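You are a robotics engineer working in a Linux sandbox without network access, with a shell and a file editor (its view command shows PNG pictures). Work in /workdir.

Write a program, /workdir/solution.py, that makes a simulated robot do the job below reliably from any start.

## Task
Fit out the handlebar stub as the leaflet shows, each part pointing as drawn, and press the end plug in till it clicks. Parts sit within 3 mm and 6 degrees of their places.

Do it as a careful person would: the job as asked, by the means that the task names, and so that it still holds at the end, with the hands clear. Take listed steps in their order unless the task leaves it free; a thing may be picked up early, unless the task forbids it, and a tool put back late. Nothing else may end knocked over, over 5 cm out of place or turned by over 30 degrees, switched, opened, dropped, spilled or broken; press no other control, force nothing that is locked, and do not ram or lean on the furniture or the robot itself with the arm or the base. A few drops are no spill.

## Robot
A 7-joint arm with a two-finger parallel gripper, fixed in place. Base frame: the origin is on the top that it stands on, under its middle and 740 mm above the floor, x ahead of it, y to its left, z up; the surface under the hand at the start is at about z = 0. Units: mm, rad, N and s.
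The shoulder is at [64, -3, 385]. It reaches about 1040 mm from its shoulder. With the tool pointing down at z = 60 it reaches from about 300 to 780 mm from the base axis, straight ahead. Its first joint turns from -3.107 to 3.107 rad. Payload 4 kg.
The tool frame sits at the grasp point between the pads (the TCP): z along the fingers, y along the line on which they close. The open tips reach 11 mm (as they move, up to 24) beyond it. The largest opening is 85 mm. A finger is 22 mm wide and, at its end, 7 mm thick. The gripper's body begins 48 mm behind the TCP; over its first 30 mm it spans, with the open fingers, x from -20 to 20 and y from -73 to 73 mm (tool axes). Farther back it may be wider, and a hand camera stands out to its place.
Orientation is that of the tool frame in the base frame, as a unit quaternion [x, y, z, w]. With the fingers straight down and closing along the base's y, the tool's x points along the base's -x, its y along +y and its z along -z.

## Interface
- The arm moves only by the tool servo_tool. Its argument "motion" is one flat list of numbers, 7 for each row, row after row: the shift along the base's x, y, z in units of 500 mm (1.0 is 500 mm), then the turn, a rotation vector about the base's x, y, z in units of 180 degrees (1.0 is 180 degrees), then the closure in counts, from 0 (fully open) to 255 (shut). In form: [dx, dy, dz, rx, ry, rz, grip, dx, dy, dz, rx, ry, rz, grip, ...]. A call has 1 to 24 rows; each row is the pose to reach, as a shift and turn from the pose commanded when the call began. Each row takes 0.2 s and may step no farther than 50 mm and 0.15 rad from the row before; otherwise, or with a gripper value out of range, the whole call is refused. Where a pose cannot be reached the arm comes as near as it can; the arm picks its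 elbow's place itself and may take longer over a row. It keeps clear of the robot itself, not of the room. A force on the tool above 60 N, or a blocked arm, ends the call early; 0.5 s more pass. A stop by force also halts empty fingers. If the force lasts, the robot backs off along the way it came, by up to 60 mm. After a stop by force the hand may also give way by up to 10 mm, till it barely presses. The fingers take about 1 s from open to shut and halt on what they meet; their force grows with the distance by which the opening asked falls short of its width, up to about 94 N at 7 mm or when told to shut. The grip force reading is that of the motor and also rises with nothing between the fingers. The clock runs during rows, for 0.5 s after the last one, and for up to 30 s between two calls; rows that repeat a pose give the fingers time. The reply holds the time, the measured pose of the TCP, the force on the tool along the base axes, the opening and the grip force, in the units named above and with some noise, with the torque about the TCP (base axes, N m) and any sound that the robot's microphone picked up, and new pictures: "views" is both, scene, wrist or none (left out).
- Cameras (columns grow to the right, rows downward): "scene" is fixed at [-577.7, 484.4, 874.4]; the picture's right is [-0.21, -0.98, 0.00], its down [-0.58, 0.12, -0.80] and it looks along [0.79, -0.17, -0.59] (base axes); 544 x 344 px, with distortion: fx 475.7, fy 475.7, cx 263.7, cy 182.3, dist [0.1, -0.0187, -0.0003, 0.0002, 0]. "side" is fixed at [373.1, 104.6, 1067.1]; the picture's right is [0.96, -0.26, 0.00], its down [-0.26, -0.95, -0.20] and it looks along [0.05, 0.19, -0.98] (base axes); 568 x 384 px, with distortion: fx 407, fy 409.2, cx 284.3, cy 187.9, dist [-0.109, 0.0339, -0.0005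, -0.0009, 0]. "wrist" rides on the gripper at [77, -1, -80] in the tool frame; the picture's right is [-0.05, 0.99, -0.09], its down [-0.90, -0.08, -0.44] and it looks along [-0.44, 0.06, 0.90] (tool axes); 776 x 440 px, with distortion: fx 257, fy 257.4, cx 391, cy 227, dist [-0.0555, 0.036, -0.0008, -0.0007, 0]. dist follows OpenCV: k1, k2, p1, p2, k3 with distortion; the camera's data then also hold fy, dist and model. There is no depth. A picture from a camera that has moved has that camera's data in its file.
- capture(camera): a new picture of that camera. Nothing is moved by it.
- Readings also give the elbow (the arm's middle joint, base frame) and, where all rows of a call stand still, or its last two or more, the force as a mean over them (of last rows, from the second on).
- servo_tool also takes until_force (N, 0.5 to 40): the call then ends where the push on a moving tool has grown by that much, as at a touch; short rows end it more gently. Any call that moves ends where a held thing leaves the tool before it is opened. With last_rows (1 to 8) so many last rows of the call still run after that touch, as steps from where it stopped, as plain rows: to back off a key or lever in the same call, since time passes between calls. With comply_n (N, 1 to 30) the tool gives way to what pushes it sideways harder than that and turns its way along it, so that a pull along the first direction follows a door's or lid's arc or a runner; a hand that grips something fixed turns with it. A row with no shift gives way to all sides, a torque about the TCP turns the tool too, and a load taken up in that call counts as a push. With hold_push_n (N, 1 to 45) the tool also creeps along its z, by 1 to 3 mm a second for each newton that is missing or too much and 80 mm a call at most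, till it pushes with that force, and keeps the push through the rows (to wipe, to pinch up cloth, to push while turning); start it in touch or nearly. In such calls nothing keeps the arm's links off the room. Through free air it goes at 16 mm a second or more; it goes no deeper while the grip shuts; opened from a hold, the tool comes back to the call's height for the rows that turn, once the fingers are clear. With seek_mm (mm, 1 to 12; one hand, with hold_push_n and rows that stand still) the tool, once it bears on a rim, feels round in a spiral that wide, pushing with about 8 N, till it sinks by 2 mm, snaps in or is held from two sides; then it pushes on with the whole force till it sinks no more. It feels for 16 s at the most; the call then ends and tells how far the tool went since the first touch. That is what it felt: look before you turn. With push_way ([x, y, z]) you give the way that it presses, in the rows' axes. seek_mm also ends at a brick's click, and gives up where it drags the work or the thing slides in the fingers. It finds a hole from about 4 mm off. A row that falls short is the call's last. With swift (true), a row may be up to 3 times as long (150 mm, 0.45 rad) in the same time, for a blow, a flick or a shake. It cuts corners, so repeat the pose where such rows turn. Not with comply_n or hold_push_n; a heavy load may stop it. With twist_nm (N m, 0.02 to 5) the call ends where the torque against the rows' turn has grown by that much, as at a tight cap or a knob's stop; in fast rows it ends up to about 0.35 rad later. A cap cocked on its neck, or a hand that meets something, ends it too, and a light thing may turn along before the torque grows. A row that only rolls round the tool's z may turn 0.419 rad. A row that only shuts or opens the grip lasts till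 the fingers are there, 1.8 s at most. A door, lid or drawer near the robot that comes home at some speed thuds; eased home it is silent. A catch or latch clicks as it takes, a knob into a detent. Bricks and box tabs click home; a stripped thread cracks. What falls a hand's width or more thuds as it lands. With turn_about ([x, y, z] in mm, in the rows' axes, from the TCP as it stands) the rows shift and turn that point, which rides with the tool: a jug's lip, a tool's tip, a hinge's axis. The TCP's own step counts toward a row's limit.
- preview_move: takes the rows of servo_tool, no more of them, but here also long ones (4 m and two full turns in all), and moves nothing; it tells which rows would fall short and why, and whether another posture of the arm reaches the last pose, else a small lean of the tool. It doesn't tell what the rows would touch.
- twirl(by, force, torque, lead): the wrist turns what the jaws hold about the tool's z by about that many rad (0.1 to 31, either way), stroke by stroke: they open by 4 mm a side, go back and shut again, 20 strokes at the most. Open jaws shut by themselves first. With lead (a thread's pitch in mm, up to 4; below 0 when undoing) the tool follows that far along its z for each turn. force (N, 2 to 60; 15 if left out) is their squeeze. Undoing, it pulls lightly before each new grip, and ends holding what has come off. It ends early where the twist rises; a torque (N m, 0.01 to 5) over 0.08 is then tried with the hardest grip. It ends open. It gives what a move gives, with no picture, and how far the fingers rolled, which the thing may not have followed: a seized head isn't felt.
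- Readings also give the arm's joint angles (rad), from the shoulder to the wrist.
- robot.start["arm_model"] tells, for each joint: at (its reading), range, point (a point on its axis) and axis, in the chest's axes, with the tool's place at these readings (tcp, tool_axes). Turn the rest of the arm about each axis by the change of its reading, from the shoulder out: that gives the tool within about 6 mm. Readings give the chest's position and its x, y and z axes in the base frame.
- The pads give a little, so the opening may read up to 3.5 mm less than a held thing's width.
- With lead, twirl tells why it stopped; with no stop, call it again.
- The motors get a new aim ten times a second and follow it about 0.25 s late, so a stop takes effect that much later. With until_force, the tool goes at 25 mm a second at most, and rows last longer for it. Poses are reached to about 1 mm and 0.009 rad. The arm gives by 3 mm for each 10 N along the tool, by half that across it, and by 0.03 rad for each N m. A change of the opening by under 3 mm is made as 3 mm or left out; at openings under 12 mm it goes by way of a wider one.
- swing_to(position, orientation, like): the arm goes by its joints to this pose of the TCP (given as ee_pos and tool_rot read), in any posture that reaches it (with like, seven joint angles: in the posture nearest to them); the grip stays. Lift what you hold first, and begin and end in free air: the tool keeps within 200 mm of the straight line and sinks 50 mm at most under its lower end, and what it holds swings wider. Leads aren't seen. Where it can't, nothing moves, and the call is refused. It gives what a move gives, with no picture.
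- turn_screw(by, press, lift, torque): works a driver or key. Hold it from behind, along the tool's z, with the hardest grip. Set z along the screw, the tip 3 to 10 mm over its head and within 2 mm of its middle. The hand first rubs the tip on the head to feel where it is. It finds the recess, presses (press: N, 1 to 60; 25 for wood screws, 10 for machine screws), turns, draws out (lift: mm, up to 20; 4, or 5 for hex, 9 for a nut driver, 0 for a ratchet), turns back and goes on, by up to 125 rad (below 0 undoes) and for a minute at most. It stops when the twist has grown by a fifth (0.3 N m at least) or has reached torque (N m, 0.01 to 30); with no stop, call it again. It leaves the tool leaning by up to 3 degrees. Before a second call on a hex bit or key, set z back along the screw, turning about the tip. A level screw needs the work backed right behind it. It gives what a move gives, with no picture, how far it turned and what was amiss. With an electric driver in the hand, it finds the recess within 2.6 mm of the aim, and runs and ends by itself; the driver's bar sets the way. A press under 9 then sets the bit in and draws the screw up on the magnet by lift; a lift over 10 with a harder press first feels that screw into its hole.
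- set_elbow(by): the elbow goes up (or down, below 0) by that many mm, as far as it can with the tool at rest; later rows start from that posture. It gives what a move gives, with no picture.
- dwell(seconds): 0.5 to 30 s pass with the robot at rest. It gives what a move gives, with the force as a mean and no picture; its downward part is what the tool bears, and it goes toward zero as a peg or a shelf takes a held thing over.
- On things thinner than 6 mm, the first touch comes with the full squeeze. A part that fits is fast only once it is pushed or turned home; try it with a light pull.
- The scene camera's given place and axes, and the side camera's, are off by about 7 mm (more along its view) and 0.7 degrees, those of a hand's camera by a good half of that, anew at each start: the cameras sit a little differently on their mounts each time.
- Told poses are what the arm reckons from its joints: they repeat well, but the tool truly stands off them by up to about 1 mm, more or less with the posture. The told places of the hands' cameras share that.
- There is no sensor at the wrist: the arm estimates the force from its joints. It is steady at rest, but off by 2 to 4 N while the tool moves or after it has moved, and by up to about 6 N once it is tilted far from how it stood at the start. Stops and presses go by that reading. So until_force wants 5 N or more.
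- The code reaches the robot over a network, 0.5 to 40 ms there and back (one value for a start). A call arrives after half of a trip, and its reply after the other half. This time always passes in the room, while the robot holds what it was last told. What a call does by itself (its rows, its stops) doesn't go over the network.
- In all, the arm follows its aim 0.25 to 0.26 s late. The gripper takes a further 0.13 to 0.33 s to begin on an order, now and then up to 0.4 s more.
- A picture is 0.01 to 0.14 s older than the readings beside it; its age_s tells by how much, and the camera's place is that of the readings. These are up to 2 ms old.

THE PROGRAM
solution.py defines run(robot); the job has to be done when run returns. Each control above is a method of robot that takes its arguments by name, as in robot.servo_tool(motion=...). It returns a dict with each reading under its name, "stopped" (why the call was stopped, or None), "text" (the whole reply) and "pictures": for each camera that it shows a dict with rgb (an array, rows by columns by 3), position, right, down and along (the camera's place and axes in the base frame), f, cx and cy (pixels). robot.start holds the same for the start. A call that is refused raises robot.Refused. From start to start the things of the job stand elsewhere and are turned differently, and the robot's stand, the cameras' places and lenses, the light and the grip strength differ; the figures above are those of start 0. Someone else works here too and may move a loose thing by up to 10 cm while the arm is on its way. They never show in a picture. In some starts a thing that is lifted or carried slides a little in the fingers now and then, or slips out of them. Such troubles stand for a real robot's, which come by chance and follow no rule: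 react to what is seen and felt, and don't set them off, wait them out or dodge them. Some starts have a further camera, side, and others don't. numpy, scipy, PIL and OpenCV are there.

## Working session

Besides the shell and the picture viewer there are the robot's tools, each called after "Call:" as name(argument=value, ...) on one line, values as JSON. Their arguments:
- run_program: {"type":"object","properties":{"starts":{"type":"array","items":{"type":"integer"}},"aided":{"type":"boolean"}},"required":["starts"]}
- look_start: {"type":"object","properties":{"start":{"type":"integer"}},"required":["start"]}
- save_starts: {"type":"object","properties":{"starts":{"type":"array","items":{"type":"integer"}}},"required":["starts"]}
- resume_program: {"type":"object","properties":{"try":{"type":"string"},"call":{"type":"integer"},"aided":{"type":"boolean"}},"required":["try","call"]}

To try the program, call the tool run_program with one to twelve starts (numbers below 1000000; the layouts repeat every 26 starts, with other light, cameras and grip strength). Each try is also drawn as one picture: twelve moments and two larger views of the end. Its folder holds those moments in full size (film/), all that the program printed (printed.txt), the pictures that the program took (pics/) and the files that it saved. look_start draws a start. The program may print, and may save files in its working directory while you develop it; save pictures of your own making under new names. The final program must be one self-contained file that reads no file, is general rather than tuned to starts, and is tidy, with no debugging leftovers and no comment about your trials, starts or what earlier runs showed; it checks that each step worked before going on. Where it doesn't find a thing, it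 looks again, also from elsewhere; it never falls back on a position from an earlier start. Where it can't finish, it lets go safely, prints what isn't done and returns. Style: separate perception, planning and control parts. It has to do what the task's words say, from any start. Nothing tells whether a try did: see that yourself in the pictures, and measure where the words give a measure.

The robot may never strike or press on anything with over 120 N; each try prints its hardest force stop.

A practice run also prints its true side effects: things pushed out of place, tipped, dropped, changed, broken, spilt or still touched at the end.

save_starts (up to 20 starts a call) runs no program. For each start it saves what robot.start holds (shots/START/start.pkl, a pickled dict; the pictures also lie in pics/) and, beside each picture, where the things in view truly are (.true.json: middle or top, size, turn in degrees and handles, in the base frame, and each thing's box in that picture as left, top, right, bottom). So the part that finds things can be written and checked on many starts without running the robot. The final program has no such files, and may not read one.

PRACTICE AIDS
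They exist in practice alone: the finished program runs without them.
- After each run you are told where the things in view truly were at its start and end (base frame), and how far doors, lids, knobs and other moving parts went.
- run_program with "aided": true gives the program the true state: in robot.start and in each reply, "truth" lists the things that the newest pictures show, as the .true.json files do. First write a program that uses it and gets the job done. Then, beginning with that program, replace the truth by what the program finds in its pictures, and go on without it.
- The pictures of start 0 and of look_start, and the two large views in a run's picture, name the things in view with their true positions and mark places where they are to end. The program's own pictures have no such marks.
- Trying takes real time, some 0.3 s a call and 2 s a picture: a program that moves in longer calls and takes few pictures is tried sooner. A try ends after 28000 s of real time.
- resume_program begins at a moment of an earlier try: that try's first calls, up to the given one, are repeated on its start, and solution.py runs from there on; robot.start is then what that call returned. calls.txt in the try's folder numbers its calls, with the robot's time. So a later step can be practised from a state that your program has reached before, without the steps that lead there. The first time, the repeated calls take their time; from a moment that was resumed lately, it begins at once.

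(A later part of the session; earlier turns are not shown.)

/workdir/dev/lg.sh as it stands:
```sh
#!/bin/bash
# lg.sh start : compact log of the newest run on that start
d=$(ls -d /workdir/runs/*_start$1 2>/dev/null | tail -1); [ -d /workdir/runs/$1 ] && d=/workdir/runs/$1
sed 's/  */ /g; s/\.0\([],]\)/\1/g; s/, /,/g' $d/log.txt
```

```bash
cd /workdir && python dev/sm.py 024_; for s in 18 19 9 10; do echo == $s; dev/lg.sh $s | awk '/PLAN rubber/{f=1} f' | awk '/ rim /{f=1} f' | grep -v "swing ->" | sed 's/; the commanded.*//' | cut -c1-170 | head -14; done
```

```text
024_start9 grip:0, !isn't in, grip:0, !didn't go, seek, MB 496 cpu 37 | 
024_start10 grip:0, thud, thud, !isn't in, none, plug DRAG 0, grip>tip, grip:0, MB 483 cpu 54 | shifter 0.0/-0.0(1.0)/0.00LOST lever 0.0/-0.0(-93.0)/0.00LOST bell 0.0/-0.0(64.0)/0.00LOST grip 0.0/-0.0/0.00LOST
024_start18 grip:0, !stuck on, grip>tip, grip:0, MB 486 cpu 60 | 
024_start19 grip:15, thud, thud, !isn't in, none, grip>tip, grip:15, !slid in, !slid in, thud, thud, !isn't in, none, grip>tip, grip:15, !slid in, thud, thud, !isn't in, MB 484 cpu 60 | shifter 0.0/-0.0(-111.0)/0.00LOST lever 0.0/-0.0(-25.0)/0.00LOST bell 0.0/-0.0(-134.0)/0.00LOST grip 0.0/-0.0/0.00LOST
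== 18
 rim 281.2 end [461.5,247.8,153.6]
 #53 134s servo 16r [0,0,-12] 9 -> [461.6,247.8,277.8] F [-0,-1,4] w 22.8 2.2 stopped in row 13: the held thing left the tool
 #54 136s servo 8r [-0.1,-0,-4.6] 9 -> [461.6,247.9,274.3] F [-1,-0,3] w 22.8 2.4 
 #55 137s servo 1r [0,0,0] -> [461.5,247.8,274.1] F [-0,-0,3] w 22.8 2.7 PIC 
 follow hand rubber grip d [-1,0,-1.6] rot [0,2.3,-0] sup 0.36>0.68 | err [-5.5,-0.8,-7.6] yaw 0.0 tilt 2/0
 #56 139s servo 24r [0,0,-94.5] 12 -> [462,248,263.2] F [-1,1,-0] w 22.8 2.5 touch 
 #57 140s servo 24r [-0.5,-0.2,-92.7] 12 -> [462.4,248.3,253.7] F [-0,0,-1] w 22.8 2.6 touch 
 #58 142s servo 24r [-0.9,-0.5,-91.1] 12 -> [462.5,248,245.1] F [-1,-0,-1] w 23.7 3.5 touch 
 #59 143s servo 23r [-1,-0.2,-90.1] 12 -> [462.7,247.7,245.4] F [-0,-2,1] w 22.8 3.2 touch 
 #60 144s servo 4r [-3.1,-0.7,0.1] -> [458,247.3,245.6] F [1,1,1] w 22.8 2.7 
 #61 146s servo 23r [0,0,-90.4] 12 -> [462.2,249.7,237.6] F [0,1,3] w 22.8 3.0 touch 
 #62 147s servo 22r [-2.6,-2.7,-82.5] 12 -> [462.4,249.6,235.6] F [-0,-0,-0] w 23.1 2.1 touch 
 #63 149s servo 4r [-2.7,1.6,-0] -> [459.5,250.6,235.4] F [0,1,1] w 23.1 2.0 
 #64 150s servo 21r [0,0,-80.5] 12 -> [460.1,251,234.8] F [-1,0,-0] w 23.1 2.3 touch 
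== 19
 rim 311.8 end [487.4,262,172.2]
 #49 114s servo 16r [0,0,-12] 9 -> [488,261.9,312.5] F [-1,1,2] w 27.6 2.0 stopped in row 6: the held thing left the tool
 #50 117s servo 13r [-0.6,0.1,-8.7] 9 -> [487.2,261.8,304.3] F [-1,1,2] w 27.6 1.6 
 #51 117s servo 1r [0,0,0] -> [487.2,261.8,304.3] F [-1,1,2] w 27.6 1.9 PIC 
 follow hand rubber grip d [-2.7,-0.2,-6.4] rot [0.1,2.3,-0] sup 0.35>0.74 | err [-3,0.4,-1.5] yaw 0.0 tilt 2/1
 #52 119s servo 3r [0,0,0] -> [487.4,261.8,303.9] F [-0,1,1] w 31.6 0.0 thud 
 #53 120s servo 3r [0,0,0] -> [487.4,261.8,304] F [-0,1,1] w 31.6 0.0 thud 
 #54 123s servo 10r [0,0,-7.8] 9 -> [488,261.8,296.3] F [0,0,-0] w 31.6 0.0 
 #55 123s servo 1r [0,0,0] -> [488.1,261.8,296.5] F [0,0,-0] w 31.6 0.2 PIC 
 follow hand rubber grip LOST d [0,0,0] rot [0,0,0] sup 0.06>0.06 | err [312.9,175.4,243.7] yaw 0.0 tilt 2/90
!! it isn't in the fingers as it was taken
 #56 125s servo 3r [0,0,0] -> [488.1,261.8,296.5] F [0,0,-0] w 27.6 0.1 
 #57 126s servo 3r [0,0,0] -> [488.1,261.8,296.4] F [0,0,-0] w 24.4 0.0 
 #58 127s servo 3r [0,0,0] -> [488.1,261.8,296.4] F [0,0,-0] w 41.6 0.3 
== 9
 rim 267.9 end [490.9,183.9,147.3]
 #47 110s servo 16r [0,0,-12] 9 -> [490.5,184,260.8] F [0,-1,3] w 24.1 2.7 
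 #48 110s servo 1r [0,0,0] -> [490.5,184,260.8] F [0,-1,2] w 23.7 2.4 PIC 
 follow hand rubber grip d [-0.7,0.5,-8.2] rot [-0.4,0.6,-0] sup 0.24>0.75 | err [-1.1,-0.1,-1.1] yaw 0.0 tilt 1/0
 #49 112s servo 3r [0,0,0] -> [490.5,184,259.3] F [1,-1,1] w 26.8 0.3 
 #50 113s servo 3r [0,0,0] -> [490.5,184.1,259.5] F [1,-1,1] w 26.8 1.5 
 #51 116s servo 11r [0,0,-8.4] 9 -> [490.8,183.3,251.9] F [-2,-1,3] w 27.2 3.9 
 #52 116s servo 1r [0,0,0] -> [490.8,183.6,251.5] F [-0,-2,-0] w 27.2 2.8 PIC 
 follow hand rubber grip LOST d [0,0,0] rot [0,0,0] sup 0.19>0.19 | err [9.2,-0.5,-6.4] yaw 0.0 tilt 1/14
!! it isn't in the fingers as it was taken
 #53 118s servo 3r [0,0,0] -> [491,183.9,251.7] F [-1,-0,-0] w 27.6 22.7 
 #54 120s servo 6r [0.1,-0,86.4] -> [490.2,184.1,337.6] F [-0,0,-1] w 27.6 24.3 
 set_down [((0,0,82),0,0,0) open 46 n2 c0.00 at [528,-56,-8] tilt 0]
 #58 132s servo 1r [0,0,0] -> [527.1,-54.8,329.5] F [0,0,1] w 27.6 24.1 PIC 
== 10
 rim 294.8 end [403.9,302.5,162.8]
 #47 109s servo 16r [0,0,-12] 9 -> [403.7,302.4,287] F [0,0,1] w 26.5 4.5 
 #48 110s servo 1r [0,0,0] -> [403.8,302.4,286.8] F [0,0,-0] w 26.0 2.9 PIC 
 follow hand rubber grip d [-0.8,0.2,-6.6] rot [-0.1,0.6,0] sup 0.33>0.73 | err [-1.4,0.3,-2.2] yaw 0.0 tilt 0/1
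 #49 111s servo 3r [0,0,0] -> [403.9,302.5,286.9] F [0,0,-0] w 30.0 0.0 thud 
 #50 112s servo 3r [0,0,0] -> [403.9,302.5,286.9] F [0,0,-0] w 30.0 0.0 thud 
 #51 115s servo 10r [0,0,-7.9] 9 -> [404.2,302.5,279.3] F [-0,-1,1] w 30.0 0.1 
 #52 116s servo 1r [0,0,0] -> [404.3,302.6,279.4] F [-0,-1,1] w 30.0 0.1 PIC 
 follow hand rubber grip LOST d [0,0,0] rot [0,0,0] sup 0.07>0.07 | err [65.1,98.5,229.4] yaw 0.0 tilt 0/90
!! it isn't in the fingers as it was taken
 #53 117s servo 3r [0,0,0] -> [404.2,302.6,279.4] F [-0,-1,1] w 26.0 0.1 
 #54 118s servo 3r [0,0,0] -> [404.3,302.6,279.4] F [-0,-0,1] w 23.2 0.1 
 #55 120s servo 3r [0,0,0] -> [404.3,302.6,279.4] F [-0,-1,1] w 40.0 0.0 
 #56 122s servo 6r [0.4,0.1,85.9] -> [404.3,302.6,365.8] F [2,-1,-1] w 40.0 0.2 
```

```bash
cd /workdir && ls && ls src dev && wc -l src/* && cat build.sh && cat src/p_job.py
```

```text
build.sh
dev
pics
runs
shots
solution.py
src
start0
v
dev:
cal.pkl
cal28.pkl
cal28b.pkl
d.py
dims.py
e1.py
e2.py
e3.py
e4.py
e5.py
e6.py
ed.py
exp1.py
final.py
leaf.py
lg.sh
lib0.py
m1.py
m2.py
map.py
measure.py
ov.py
pics.py
rp.py
sc
sc.py
sh
shots.py
sm.py
sol.py
src_old1
t1.py
t10.py
t11.py
t12.py
t13.py
t14.py
t15.py
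t16.py
t17.py
t18.py
t19.py
t2.py
t20.py
t21.py
t22.py
t23.py
t24.py
t25.py
t26.py
t27.py
t28.py
t29.py
t3.py
t30.py
t31.py
t4.py
t5.py
t6.py
t7.py
t8.py
t9.py
u.py
x_drop.py
x_grip.py

src:
a_geometry.py
b_models.py
c_vision.py
d_find.py
e_relief.py
f_scene.py
h_plan.py
m_control.py
p_job.py
z_debug.py
   447 src/a_geometry.py
   231 src/b_models.py
   231 src/c_vision.py
   148 src/d_find.py
    46 src/e_relief.py
   227 src/f_scene.py
   546 src/h_plan.py
   133 src/m_control.py
   422 src/p_job.py
    68 src/z_debug.py
  2499 total
#!/bin/bash
cd /workdir; cat src/[a-z]_*.py > dev/sol.py; cat src/[a-y]_*.py > dev/final.py
if [ "$1" = final ]; then cp dev/final.py solution.py; else cp dev/sol.py solution.py; fi


# =============================================================================
# The job
# =============================================================================

MOST_STEPS = 24
MOST_IMPASSES = 3
MOST_CORRECTIONS = 5
MOST_OFFERS = 5


@dataclass
class Hold:
    """A part in the fingers, the way by which it was taken, and how often it may still
    be offered to the tube before it is set down and taken anew."""

    part: Part
    grasp: Grasp
    source: Access
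    offers: int


class Job:
    """Fits the parts one after the other, checking each step."""

    def __init__(self, robot):
        self.arm = Arm(robot)
        self.scene = self.hand = None
        self.target = self.way = self.hold = None
        self.stack_checked, self.impasses = True, 0
        self.shunned, self.corrected = [], []

    def planner(self, tight=False):
        return Planner(self.scene, self.hand, self.arm.kinematics, self.shunned, tight)

    # Looking round

    def views_from(self, poses):
        self.arm.spread(OPENINGS[-1])
        views = []
        for pose in poses:
            try:
                self.arm.swing(pose)
                views.append(self.arm.look())
            except Hindered:
                continue
        return views

    def survey(self):
        arm, kinematics = self.arm, self.arm.kinematics
        spots = spot_stub_feet([View(p, Mount()) for p in arm.reading["pictures"].values()])
        ahead = [520 * heading(bearing(arm.pose.p) + a * DEG) for a in (0, -35, 35, -70, 70)]
        for place in [*spots[:3], *ahead]:
            views = self.views_from(viewpoints(kinematics, place, FIRST_LOOKS))
            stub = find_stub(views, place) if views else None
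            if stub:
                views = self.views_from(viewpoints(kinematics, stub.pose.p, SURVEY)) or views
                self.scene = Scene(stub, views)
                self.hand = Hand(views[0].hand.pose.inverse() @ views[0].pose)
                return
        raise Setback("the stub wasn't found")

    def look_round(self, place):
        planner = self.planner()
        poses = [pose for pose in viewpoints(self.arm.kinematics, place, SEARCH)
                 if planner.over_relief([pose.shifted(-40 * Z)], OPENINGS[-1])]
        views = self.views_from(poses)
        if views:
            self.scene.find_missing(views)

    def look_for(self, parts):
        """Looks for what has left its place, and farther round if none of the parts is
        known. Returns those that are."""
        scene = self.scene
        while scene.lost_at:
            place = scene.lost_at.pop()
            if scene.missing:
                self.look_round(place)
        for offset in [0 * Z] + [230 * heading(a * DEG) for a in range(20 * self.impasses, 360, 60)]:
            if not any(part.body for part in parts):
                self.look_round(scene.stub.pose.p + offset)
        if not any(part.body for part in parts):
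            raise Impasse("it wasn't found")
        return [part for part in parts if part.body]

    def check_stack(self):
        place = self.scene.stub.pose.p + self.scene.stack[-1].kind.height / 2 * Z
        views = self.views_from(viewpoints(self.arm.kinematics, place, INSPECTION))
        if not views:
            raise Setback("the stub couldn't be looked at")
        self.scene.check_stack(views)
        self.stack_checked = True

    # Moving along a planned way

    def enter(self, way):
        self.withdraw()
        self.target = way.poses[0]
        self.arm.swing(way.poses[-1])
        self.way = way

    def stretch_to(self, rise):
        poses = self.way.poses
        return self.way.stretch(self.arm.height, min(poses[0].p[2] + rise, poses[-1].p[2]))

    def sink_to(self, height, force=10, step=4):
        """Goes straight down. Tells whether it ended early at a touch."""
        return self.arm.feel([self.arm.aim.shifted((height - self.arm.aim.p[2]) * Z)], force, step)

    def withdraw(self):
        if self.way:
            way = self.way.passing(self.arm.pose)
            *poses, top = way.stretch(self.arm.height, way.poses[-1].p[2])
            self.arm.reach([*poses, self.arm.kinematics.drawn_in(top)], 15)
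            if self.arm.height < top.p[2] - 15:
                raise Hindered("the hand didn't come clear")
            self.way = None

    # Taking, carrying and letting go

    def approach(self, part, way):
        """Brings the open fingers round a part, looking at it on the way down."""
        arm, scene, views, missing = self.arm, self.scene, [], self.scene.missing
        part.body = way.body
        play = ON_STUB if part in scene.stack else STANDING if part.upright else LYING
        self.enter(way)
        arm.spread(way.opening)
        for rise in (200, 100, 40, 0):
            if rise >= 100 and play is not ON_STUB:
                arm.move(self.stretch_to(rise))
            elif arm.feel(self.stretch_to(rise)) and arm.height > self.way.poses[0].p[2] + 2.5:
                raise Hindered("the hand met something on its way down")
            view, before = arm.look(), part.body
            if rise >= 100:
                scene.watch(view)
            if part.body and not scene.follow(part, [view], play, earlier=views) and play is not ON_STUB:
                scene.forget(part)
            if scene.missing != missing or part.body.distance_moved(way.body) > 7:
                raise Setback("things aren't where they were")
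            views = [view] if part.body.distance_moved(before) > 3 else [*views, view]
            self.way = way.ending_at(part.body.pose @ way.grasp.tool)
        if arm.pose.distance(self.way.poses[0], 0) > 2:
            arm.feel(self.way.poses[:1])

    def take(self, move):
        arm, part, way = self.arm, move.part, move.picking
        self.approach(part, way)
        if not arm.grip(way.grasp.width, part.kind.soft):
            arm.spread(way.opening)
            if part not in self.scene.stack:
                self.scene.forget(part)
            raise Hindered("the fingers didn't get hold of it")
        across = arm.pose.R[:, 1]
        centred = part.body.pose.shifted(across * (across @ (arm.pose.p - self.way.poses[0].p)))
        self.hold = Hold(part, replace(way.grasp, tool=centred.inverse() @ arm.pose), way,
                         MOST_OFFERS * (move.purpose is Purpose.MOUNT))

    def track_held(self):
        part = self.hold.part
        part.body = part.body.at(self.arm.pose @ self.hold.grasp.tool.inverse())
        return part

    def check_held(self, view):
        """Sees how the part sits in the fingers. Tells whether it was made out."""
        part, grasp, tool = self.track_held(), self.hold.grasp, self.arm.pose
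        if part.kind.soft:
            share = min(1, (self.arm.opening + 0.9) / grasp.width)
            part.body = replace(part.body, shape=part.kind.shape.flattened(grasp.tool.R[:, 1], share))
        seen = self.scene.follow(part, [view], IN_HAND, tool @ PAD_MIDDLE)
        part.body = replace(part.body, shape=part.kind.shape)
        self.hold.grasp = replace(grasp, tool=part.body.pose.inverse() @ tool)
        return seen

    def keep_to(self, way, offset=0):
        """Fits the way to the grasp as it now is, unless that needs a new plan."""
        tool = way.body.pose @ self.hold.grasp.tool
        if tool.distance(way.poses[0], 100) > 7:
            raise Setback("it slid in the fingers")
        self.way = way.ending_at(tool.shifted(offset))

    def let_go(self):
        part, self.hold = self.track_held(), None
        self.arm.spread(self.way.opening)
        return part

    def touch_down(self, sure):
        """Lowers the held part onto the top and lets it go. Unless it is sure to stand
        where the way leads, it is to be looked for."""
        arm, way, grasp = self.arm, self.way, self.hold.grasp
        early = arm.feel(self.stretch_to(3)) or arm.feel(self.stretch_to(-1), 6, 0.5)
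        sure = sure and not (early and arm.height > way.poses[0].p[2] + 3)
        part = self.let_go()
        if sure and part.upright:
            part.body = way.body
        else:
            part.tried += (grasp,)
            self.scene.forget(part)

    def set_down(self, way):
        """Puts the held part on the top by a planned way, else back where it was."""
        self.enter(way or self.hold.source)
        sure = way and self.check_held(self.arm.look())
        if sure:
            self.keep_to(way)
        self.arm.move(self.stretch_to(100))
        self.touch_down(sure)

    def drag(self, way):
        """Draws the held part just over the top to where the way leads."""
        arm = self.arm
        self.way, self.target = way, way.poses[0]
        if arm.feel([arm.aim.shifted(6 * Z), way.poses[0].shifted(6 * Z)], 12, 5):
            raise Hindered("it met something on the top")
        self.touch_down(True)

    # Fitting

    def confirm_hold(self, view):
        if not self.check_held(view):
            self.hold.offers = 0
            raise Setback("it isn't in the fingers as it was taken")

    def line_up(self, way):
        """Holds the part just over the tube. Returns the tool's height as they meet."""
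        arm, scene = self.arm, self.scene
        rim = scene.tube_top[2] - way.body.corners[:, 2].min()
        self.enter(way)
        for gap in (35, 5):
            arm.move(self.stretch_to(rim + gap), 12)
            view = arm.look()
            self.confirm_hold(view)
            self.keep_to(way, scene.tube_offset(view))
        arm.move(self.stretch_to(rim + 4), 3)
        return self.way.poses[0].p[2] + rim

    def thread_on(self, rim):
        """Gets the held part onto the tube's end. A soft part that is squeezed too flat
        for that is eased while it rests there."""
        arm, scene, part = self.arm, self.scene, self.hold.part
        force = 15 if part.kind is PLUG else 9
        if self.sink_to(rim - 8, force, 0.8) and arm.height > rim - 3.5:
            arm.press(force, 3, seek_mm=4)
        self.confirm_hold(arm.look())
        if part.kind.soft and not scene.on_tube(part.body) and scene.off_tube(part.body) < 3:
            arm.ease(self.hold.grasp.width)
            self.sink_to(arm.height - 8, force, 0.8)
            self.confirm_hold(arm.look())
        if not scene.on_tube(part.body) or part.body.axis[2] < np.cos(6 * DEG):
            raise Setback("it didn't go onto the tube")

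    def uncock(self):
        """Frees a part that jams on the tube, by raising the side on which it is held."""
        arm, bore = self.arm, self.track_held().body.pose.p
        arm.trace([arm.pose.turned(turn(unit(np.cross(arm.pose.p - bore, Z)) * 2 * DEG), bore)], 3)

    def lower(self, body):
        """Brings the held part down the tube and lets it go just over the body's place,
        since a push would turn the loose parts below."""
        arm = self.arm
        for _ in range(4):
            end = arm.height + body.pose.p[2] - self.track_held().body.pose.p[2]
            if arm.height < end + 4 or not self.sink_to(end + 3, 12) or arm.height < end + 20:
                self.leave_on_stub(self.let_go())
                return
            self.uncock()
        self.hold.offers = 0
        raise Setback("it stuck on the tube")

    def leave_on_stub(self, part):
        if part not in self.scene.stack:
            self.scene.stack.append(part)
        part.body, self.stack_checked = self.scene.seat(part), False

    def mount(self, way):
        self.hold.offers -= 1
        self.thread_on(self.line_up(way))
        self.lower(way.body)

    def straighten(self, way):
        """Turns the held part round the tube to where the way leads."""
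        start, grasp = self.track_held().body.pose, self.hold.grasp
        end = Pose(way.body.pose.R, np.append(way.body.pose.p[:2], start.p[2] + 1))
        self.arm.feel([start.toward(end, share) @ grasp.tool for share in np.linspace(0.2, 1, 5)], 12)
        self.way = way
        self.lower(way.body)

    def carry_out(self, move):
        if move.purpose is Purpose.STRAIGHTEN:
            self.corrected.append(move.part)
            self.stack_checked = False
        self.take(move)
        {Purpose.MOUNT: self.mount, Purpose.SHIFT: self.set_down, Purpose.DRAG: self.drag,
         Purpose.STRAIGHTEN: self.straighten}[move.purpose](move.placing)

    def deliver(self):
        """Goes on with a part that is still held after a setback."""
        hold, planner = self.hold, self.planner()
        way = planner.mounting(hold.part, hold.grasp) if hold.offers else None
        if way and not way.blockers:
            self.mount(way)
        else:
            hold.offers = 0
            self.set_down(planner.setting_down(hold.part, hold.grasp))

    def press_plug(self):
        """Presses on the plug's cap with the tips of the shut fingers."""
        arm, plug = self.arm, self.scene.stack[-1]
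        above = viewpoints(arm.kinematics, self.scene.stub.pose.p, STRAIGHT_DOWN)[0]
        home = Pose(above.R, self.scene.seat(plug).point(8 * Z) + finger_reach(0) * Z)
        self.enter(Access(plug.body, None, 0, [home, above], 0, []))
        arm.spread(0)
        self.stack_checked = False
        self.sink_to(home.p[2] + 16)
        self.sink_to(home.p[2] - 2, 8, 1)
        for force in (25, 45):
            if not arm.clicked:
                arm.press(force, 8)
        while not arm.clicked and arm.load < 52 and arm.height > home.p[2] - 3 and not arm.reading["stopped"]:
            arm.servo([arm.aim.shifted(-1.5 * Z)] * 2)
        if not arm.clicked:
            raise Impasse("the plug didn't click")

    # The order of things

    def recover(self):
        """Takes note of a part that has slipped out, and brings the hand up. A part that
        won't come off the tube is left on it."""
        arm, scene = self.arm, self.scene
        if self.hold and self.hold.part.kind.soft:
            arm.grip(self.hold.grasp.width, soft=True)
        if self.hold and not arm.gripping:
            part, self.hold = self.track_held(), None
            if part in scene.stack or part in scene.due and scene.off_tube(part.body) < 8:
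                self.leave_on_stub(part)
            else:
                scene.forget(part)
                self.stack_checked = not scene.stack
            if self.way:
                arm.spread(self.way.opening)
        try:
            self.withdraw()
        except Hindered:
            if self.hold and scene.on_tube(self.track_held().body):
                self.leave_on_stub(self.let_go())
            raise

    def correction(self):
        """The move that sets the lowest crooked part straight, or None."""
        moves = (self.planner().straightening(part) for part in self.scene.stack
                 if not self.scene.sits_well(part) and self.corrected.count(part) < MOST_CORRECTIONS)
        return next(filter(None, moves), None)

    def step(self, count):
        """Does the next thing toward having so many parts fitted. Tells whether they are."""
        scene = self.scene
        self.recover()
        if self.hold:
            self.deliver()
            return False
        if not self.stack_checked:
            self.check_stack()
        move = self.correction()
        if not move and len(scene.stack) < count:
            parts = self.look_for(scene.due)
            move = self.planner().next_move(parts) or self.planner(tight=True).next_move(parts)
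            if not move:
                self.shunned.clear()
                scene.forget(parts[0])
                raise Impasse("the hand has no way to it")
        if move:
            self.carry_out(move)
        elif count == len(LEAFLET_ORDER) and not self.arm.clicked:
            self.press_plug()
        else:
            return True
        return False

    def fit(self, count):
        self.shunned, self.impasses, self.arm.heard = [], 0, ""
        for _ in range(MOST_STEPS):
            try:
                if self.step(count):
                    return
            except Setback as setback:
                print(f"Step {count}, {LEAFLET_ORDER[count - 1].name}: {setback}.")
                if isinstance(setback, Hindered) and self.target:
                    self.shunned.append(self.target)
                self.impasses += isinstance(setback, Impasse)
                if self.impasses == MOST_IMPASSES:
                    break
        raise Setback("too many tries failed")

    def stand_down(self):
        """Puts down what is still held and brings the hand clear."""
        for _ in range(MOST_OFFERS):
            try:
                self.recover()
                if self.hold:
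                    self.hold.offers = 0
                    self.deliver()
            except Setback as setback:
                print(f"Letting go: {setback}.")

    def run(self):
        done = 0
        try:
            self.survey()
            while done < len(LEAFLET_ORDER):
                self.fit(done + 1)
                done += 1
        except Setback as setback:
            print(f"Stopped: {setback}.")
            self.stand_down()
        faults = [f"the {part.kind.name} doesn't seem to sit as drawn"
                  for part in (self.scene.stack[:done] if done else []) if not self.scene.sits_well(part)]
        faults += [f"the {kind.name} isn't fitted" for kind in LEAFLET_ORDER[done:]]
        print(f"Not done: {'; '.join(faults)}." if faults else "All parts are fitted and the plug has clicked.")


def run(robot):
    Job(robot).run()
```

```bash
cd /workdir && cat src/m_control.py && cat dev/x_grip.py
```

```text
# =============================================================================
# Control
# =============================================================================

class Setback(Exception):
    """A step didn't work; it may be tried again."""


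class Hindered(Setback):
    """The arm didn't get where it was sent."""


class Impasse(Setback):
    """A setback that a further try seldom mends."""


class Arm:
    """Moves the arm and the fingers, and takes the pictures."""

    def __init__(self, robot):
        self.robot, self.reading = robot, robot.start
        self.kinematics, self.mount = Kinematics(robot.start), Mount()
        self.aim, self.asked_opening = self.pose, OPENINGS[-1]
        self.gripping, self.heard = False, ""

    @property
    def pose(self):
        return Pose(Rotation.from_quat(self.reading["tool_rot"]).as_matrix(),
                    self.reading["ee_pos"])

    @property
    def height(self):
        return self.reading["ee_pos"][2]

    @property
    def opening(self):
        return self.reading["grip_width"]

    @property
    def load(self):
        return self.reading["wrist_force"][2]

    @property
    def clicked(self):
        return "snap" in self.heard or "click" in self.heard

    def call(self, control, aim, **arguments):
        """Runs a control that ends at the aim. Tells whether it got there."""
        try:
            self.reading = getattr(self.robot, control)(**arguments)
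        except self.robot.Refused as refusal:
            raise Hindered(f"a move was refused ({refusal})") from None
        self.heard += str(self.reading.get("heard", ""))
        arrived = not self.reading["stopped"] and self.pose.distance(aim, 60) < 3
        self.aim = aim if arrived else self.pose
        if self.gripping and self.reading["grip_force"] < 0.5:
            self.gripping = False
            raise Setback("it slipped out of the fingers")
        return arrived

    def servo(self, rows, views="none", **options):
        closure = round(np.interp(self.asked_opening, OPENINGS, COUNTS))
        motion = [[*shift / 500, *spin / np.pi, closure] for shift, spin in map(self.aim.gap, rows)]
        return self.call("servo_tool", rows[-1], motion=np.ravel(motion).tolist(), views=views,
                         **options)

    def trace(self, poses, step, **options):
        """Goes through the poses in straight lines. Tells whether nothing stopped it."""
        rows = []
        for a, b in zip([self.aim, *poses], poses):
            count = int(a.distance(b, 250) / step) + 1
            rows += [a.toward(b, (i + 1) / count) for i in range(count)]
        return all(self.servo(rows[i:i + 24], **options) for i in range(0, len(rows), 24))

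    def reach(self, poses, step):
        """Goes through the poses, and makes up for ending short. Tells whether it got there."""
        return self.trace(poses, step) or not self.reading["stopped"] and self.trace(poses[-1:], 10)

    def move(self, poses, step=25):
        if not self.reach(poses, step):
            raise Hindered("the arm didn't reach a pose")

    def feel(self, poses, force=10, step=4):
        """Goes slowly through the poses. Tells whether it ended early at a touch."""
        for _ in range(5):
            if self.trace(poses, step, until_force=force):
                return False
            before, poses = self.pose, poses[-1:]
            if self.trace(poses, step, until_force=force):
                return False
            if self.pose.distance(before, 0) < 3:
                break
        return True

    def swing(self, tool):
        for pose, joints in self.kinematics.legs(np.array(self.reading["joint angles"]), tool):
            try:
                self.call("swing_to", pose, position=pose.p.tolist(), like=joints.tolist(),
                          orientation=Rotation.from_matrix(pose.R).as_quat().tolist())
            except Hindered:
                self.trace([pose], 20)
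            if self.reading["stopped"] or self.pose.distance(pose, 60) > 12:
                raise Hindered("a swing didn't reach its end")

    def spread(self, opening):
        self.gripping, self.asked_opening = False, opening
        if not self.servo([self.aim] * 3):
            self.servo([self.aim] * 3)

    def grip(self, width, soft):
        """Shuts the fingers on a thing, a soft one till it is felt. Tells whether they hold it."""
        for squeeze in (5, 8) if soft else (7,):
            if not self.gripping:
                self.spread(width - squeeze)
                self.gripping = self.reading["grip_force"] > 1.8 and self.opening < width + 4
        return self.gripping

    def ease(self, width):
        """Lets a soft thing spring round again. It is then held too lightly to be felt."""
        self.spread(width - 1.3)
        self.servo([self.aim] * 3)

    def press(self, force, rows, **options):
        """Pushes straight down with the force, from where the tool stands."""
        self.servo([self.aim] * rows, hold_push_n=force, push_way=[0, 0, -1], **options)
        self.aim = self.pose

    def look(self):
        self.servo([self.aim], views="wrist")
        return View(self.reading["pictures"]["wrist"], self.mount,
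                    hand_in_sight(self.pose, self.opening))

def _only(self):
    self.survey(); sc=self.scene
    for p in sc.parts[:4]: sc.stack.append(p); p.body=sc.seat(p)
    for _ in range(8):
        try:
            self.stack_checked=True
            if len(sc.stack)<5: self.step(5)
        except Setback as e: print(e)
    self.recover()
Job.run=_only
```

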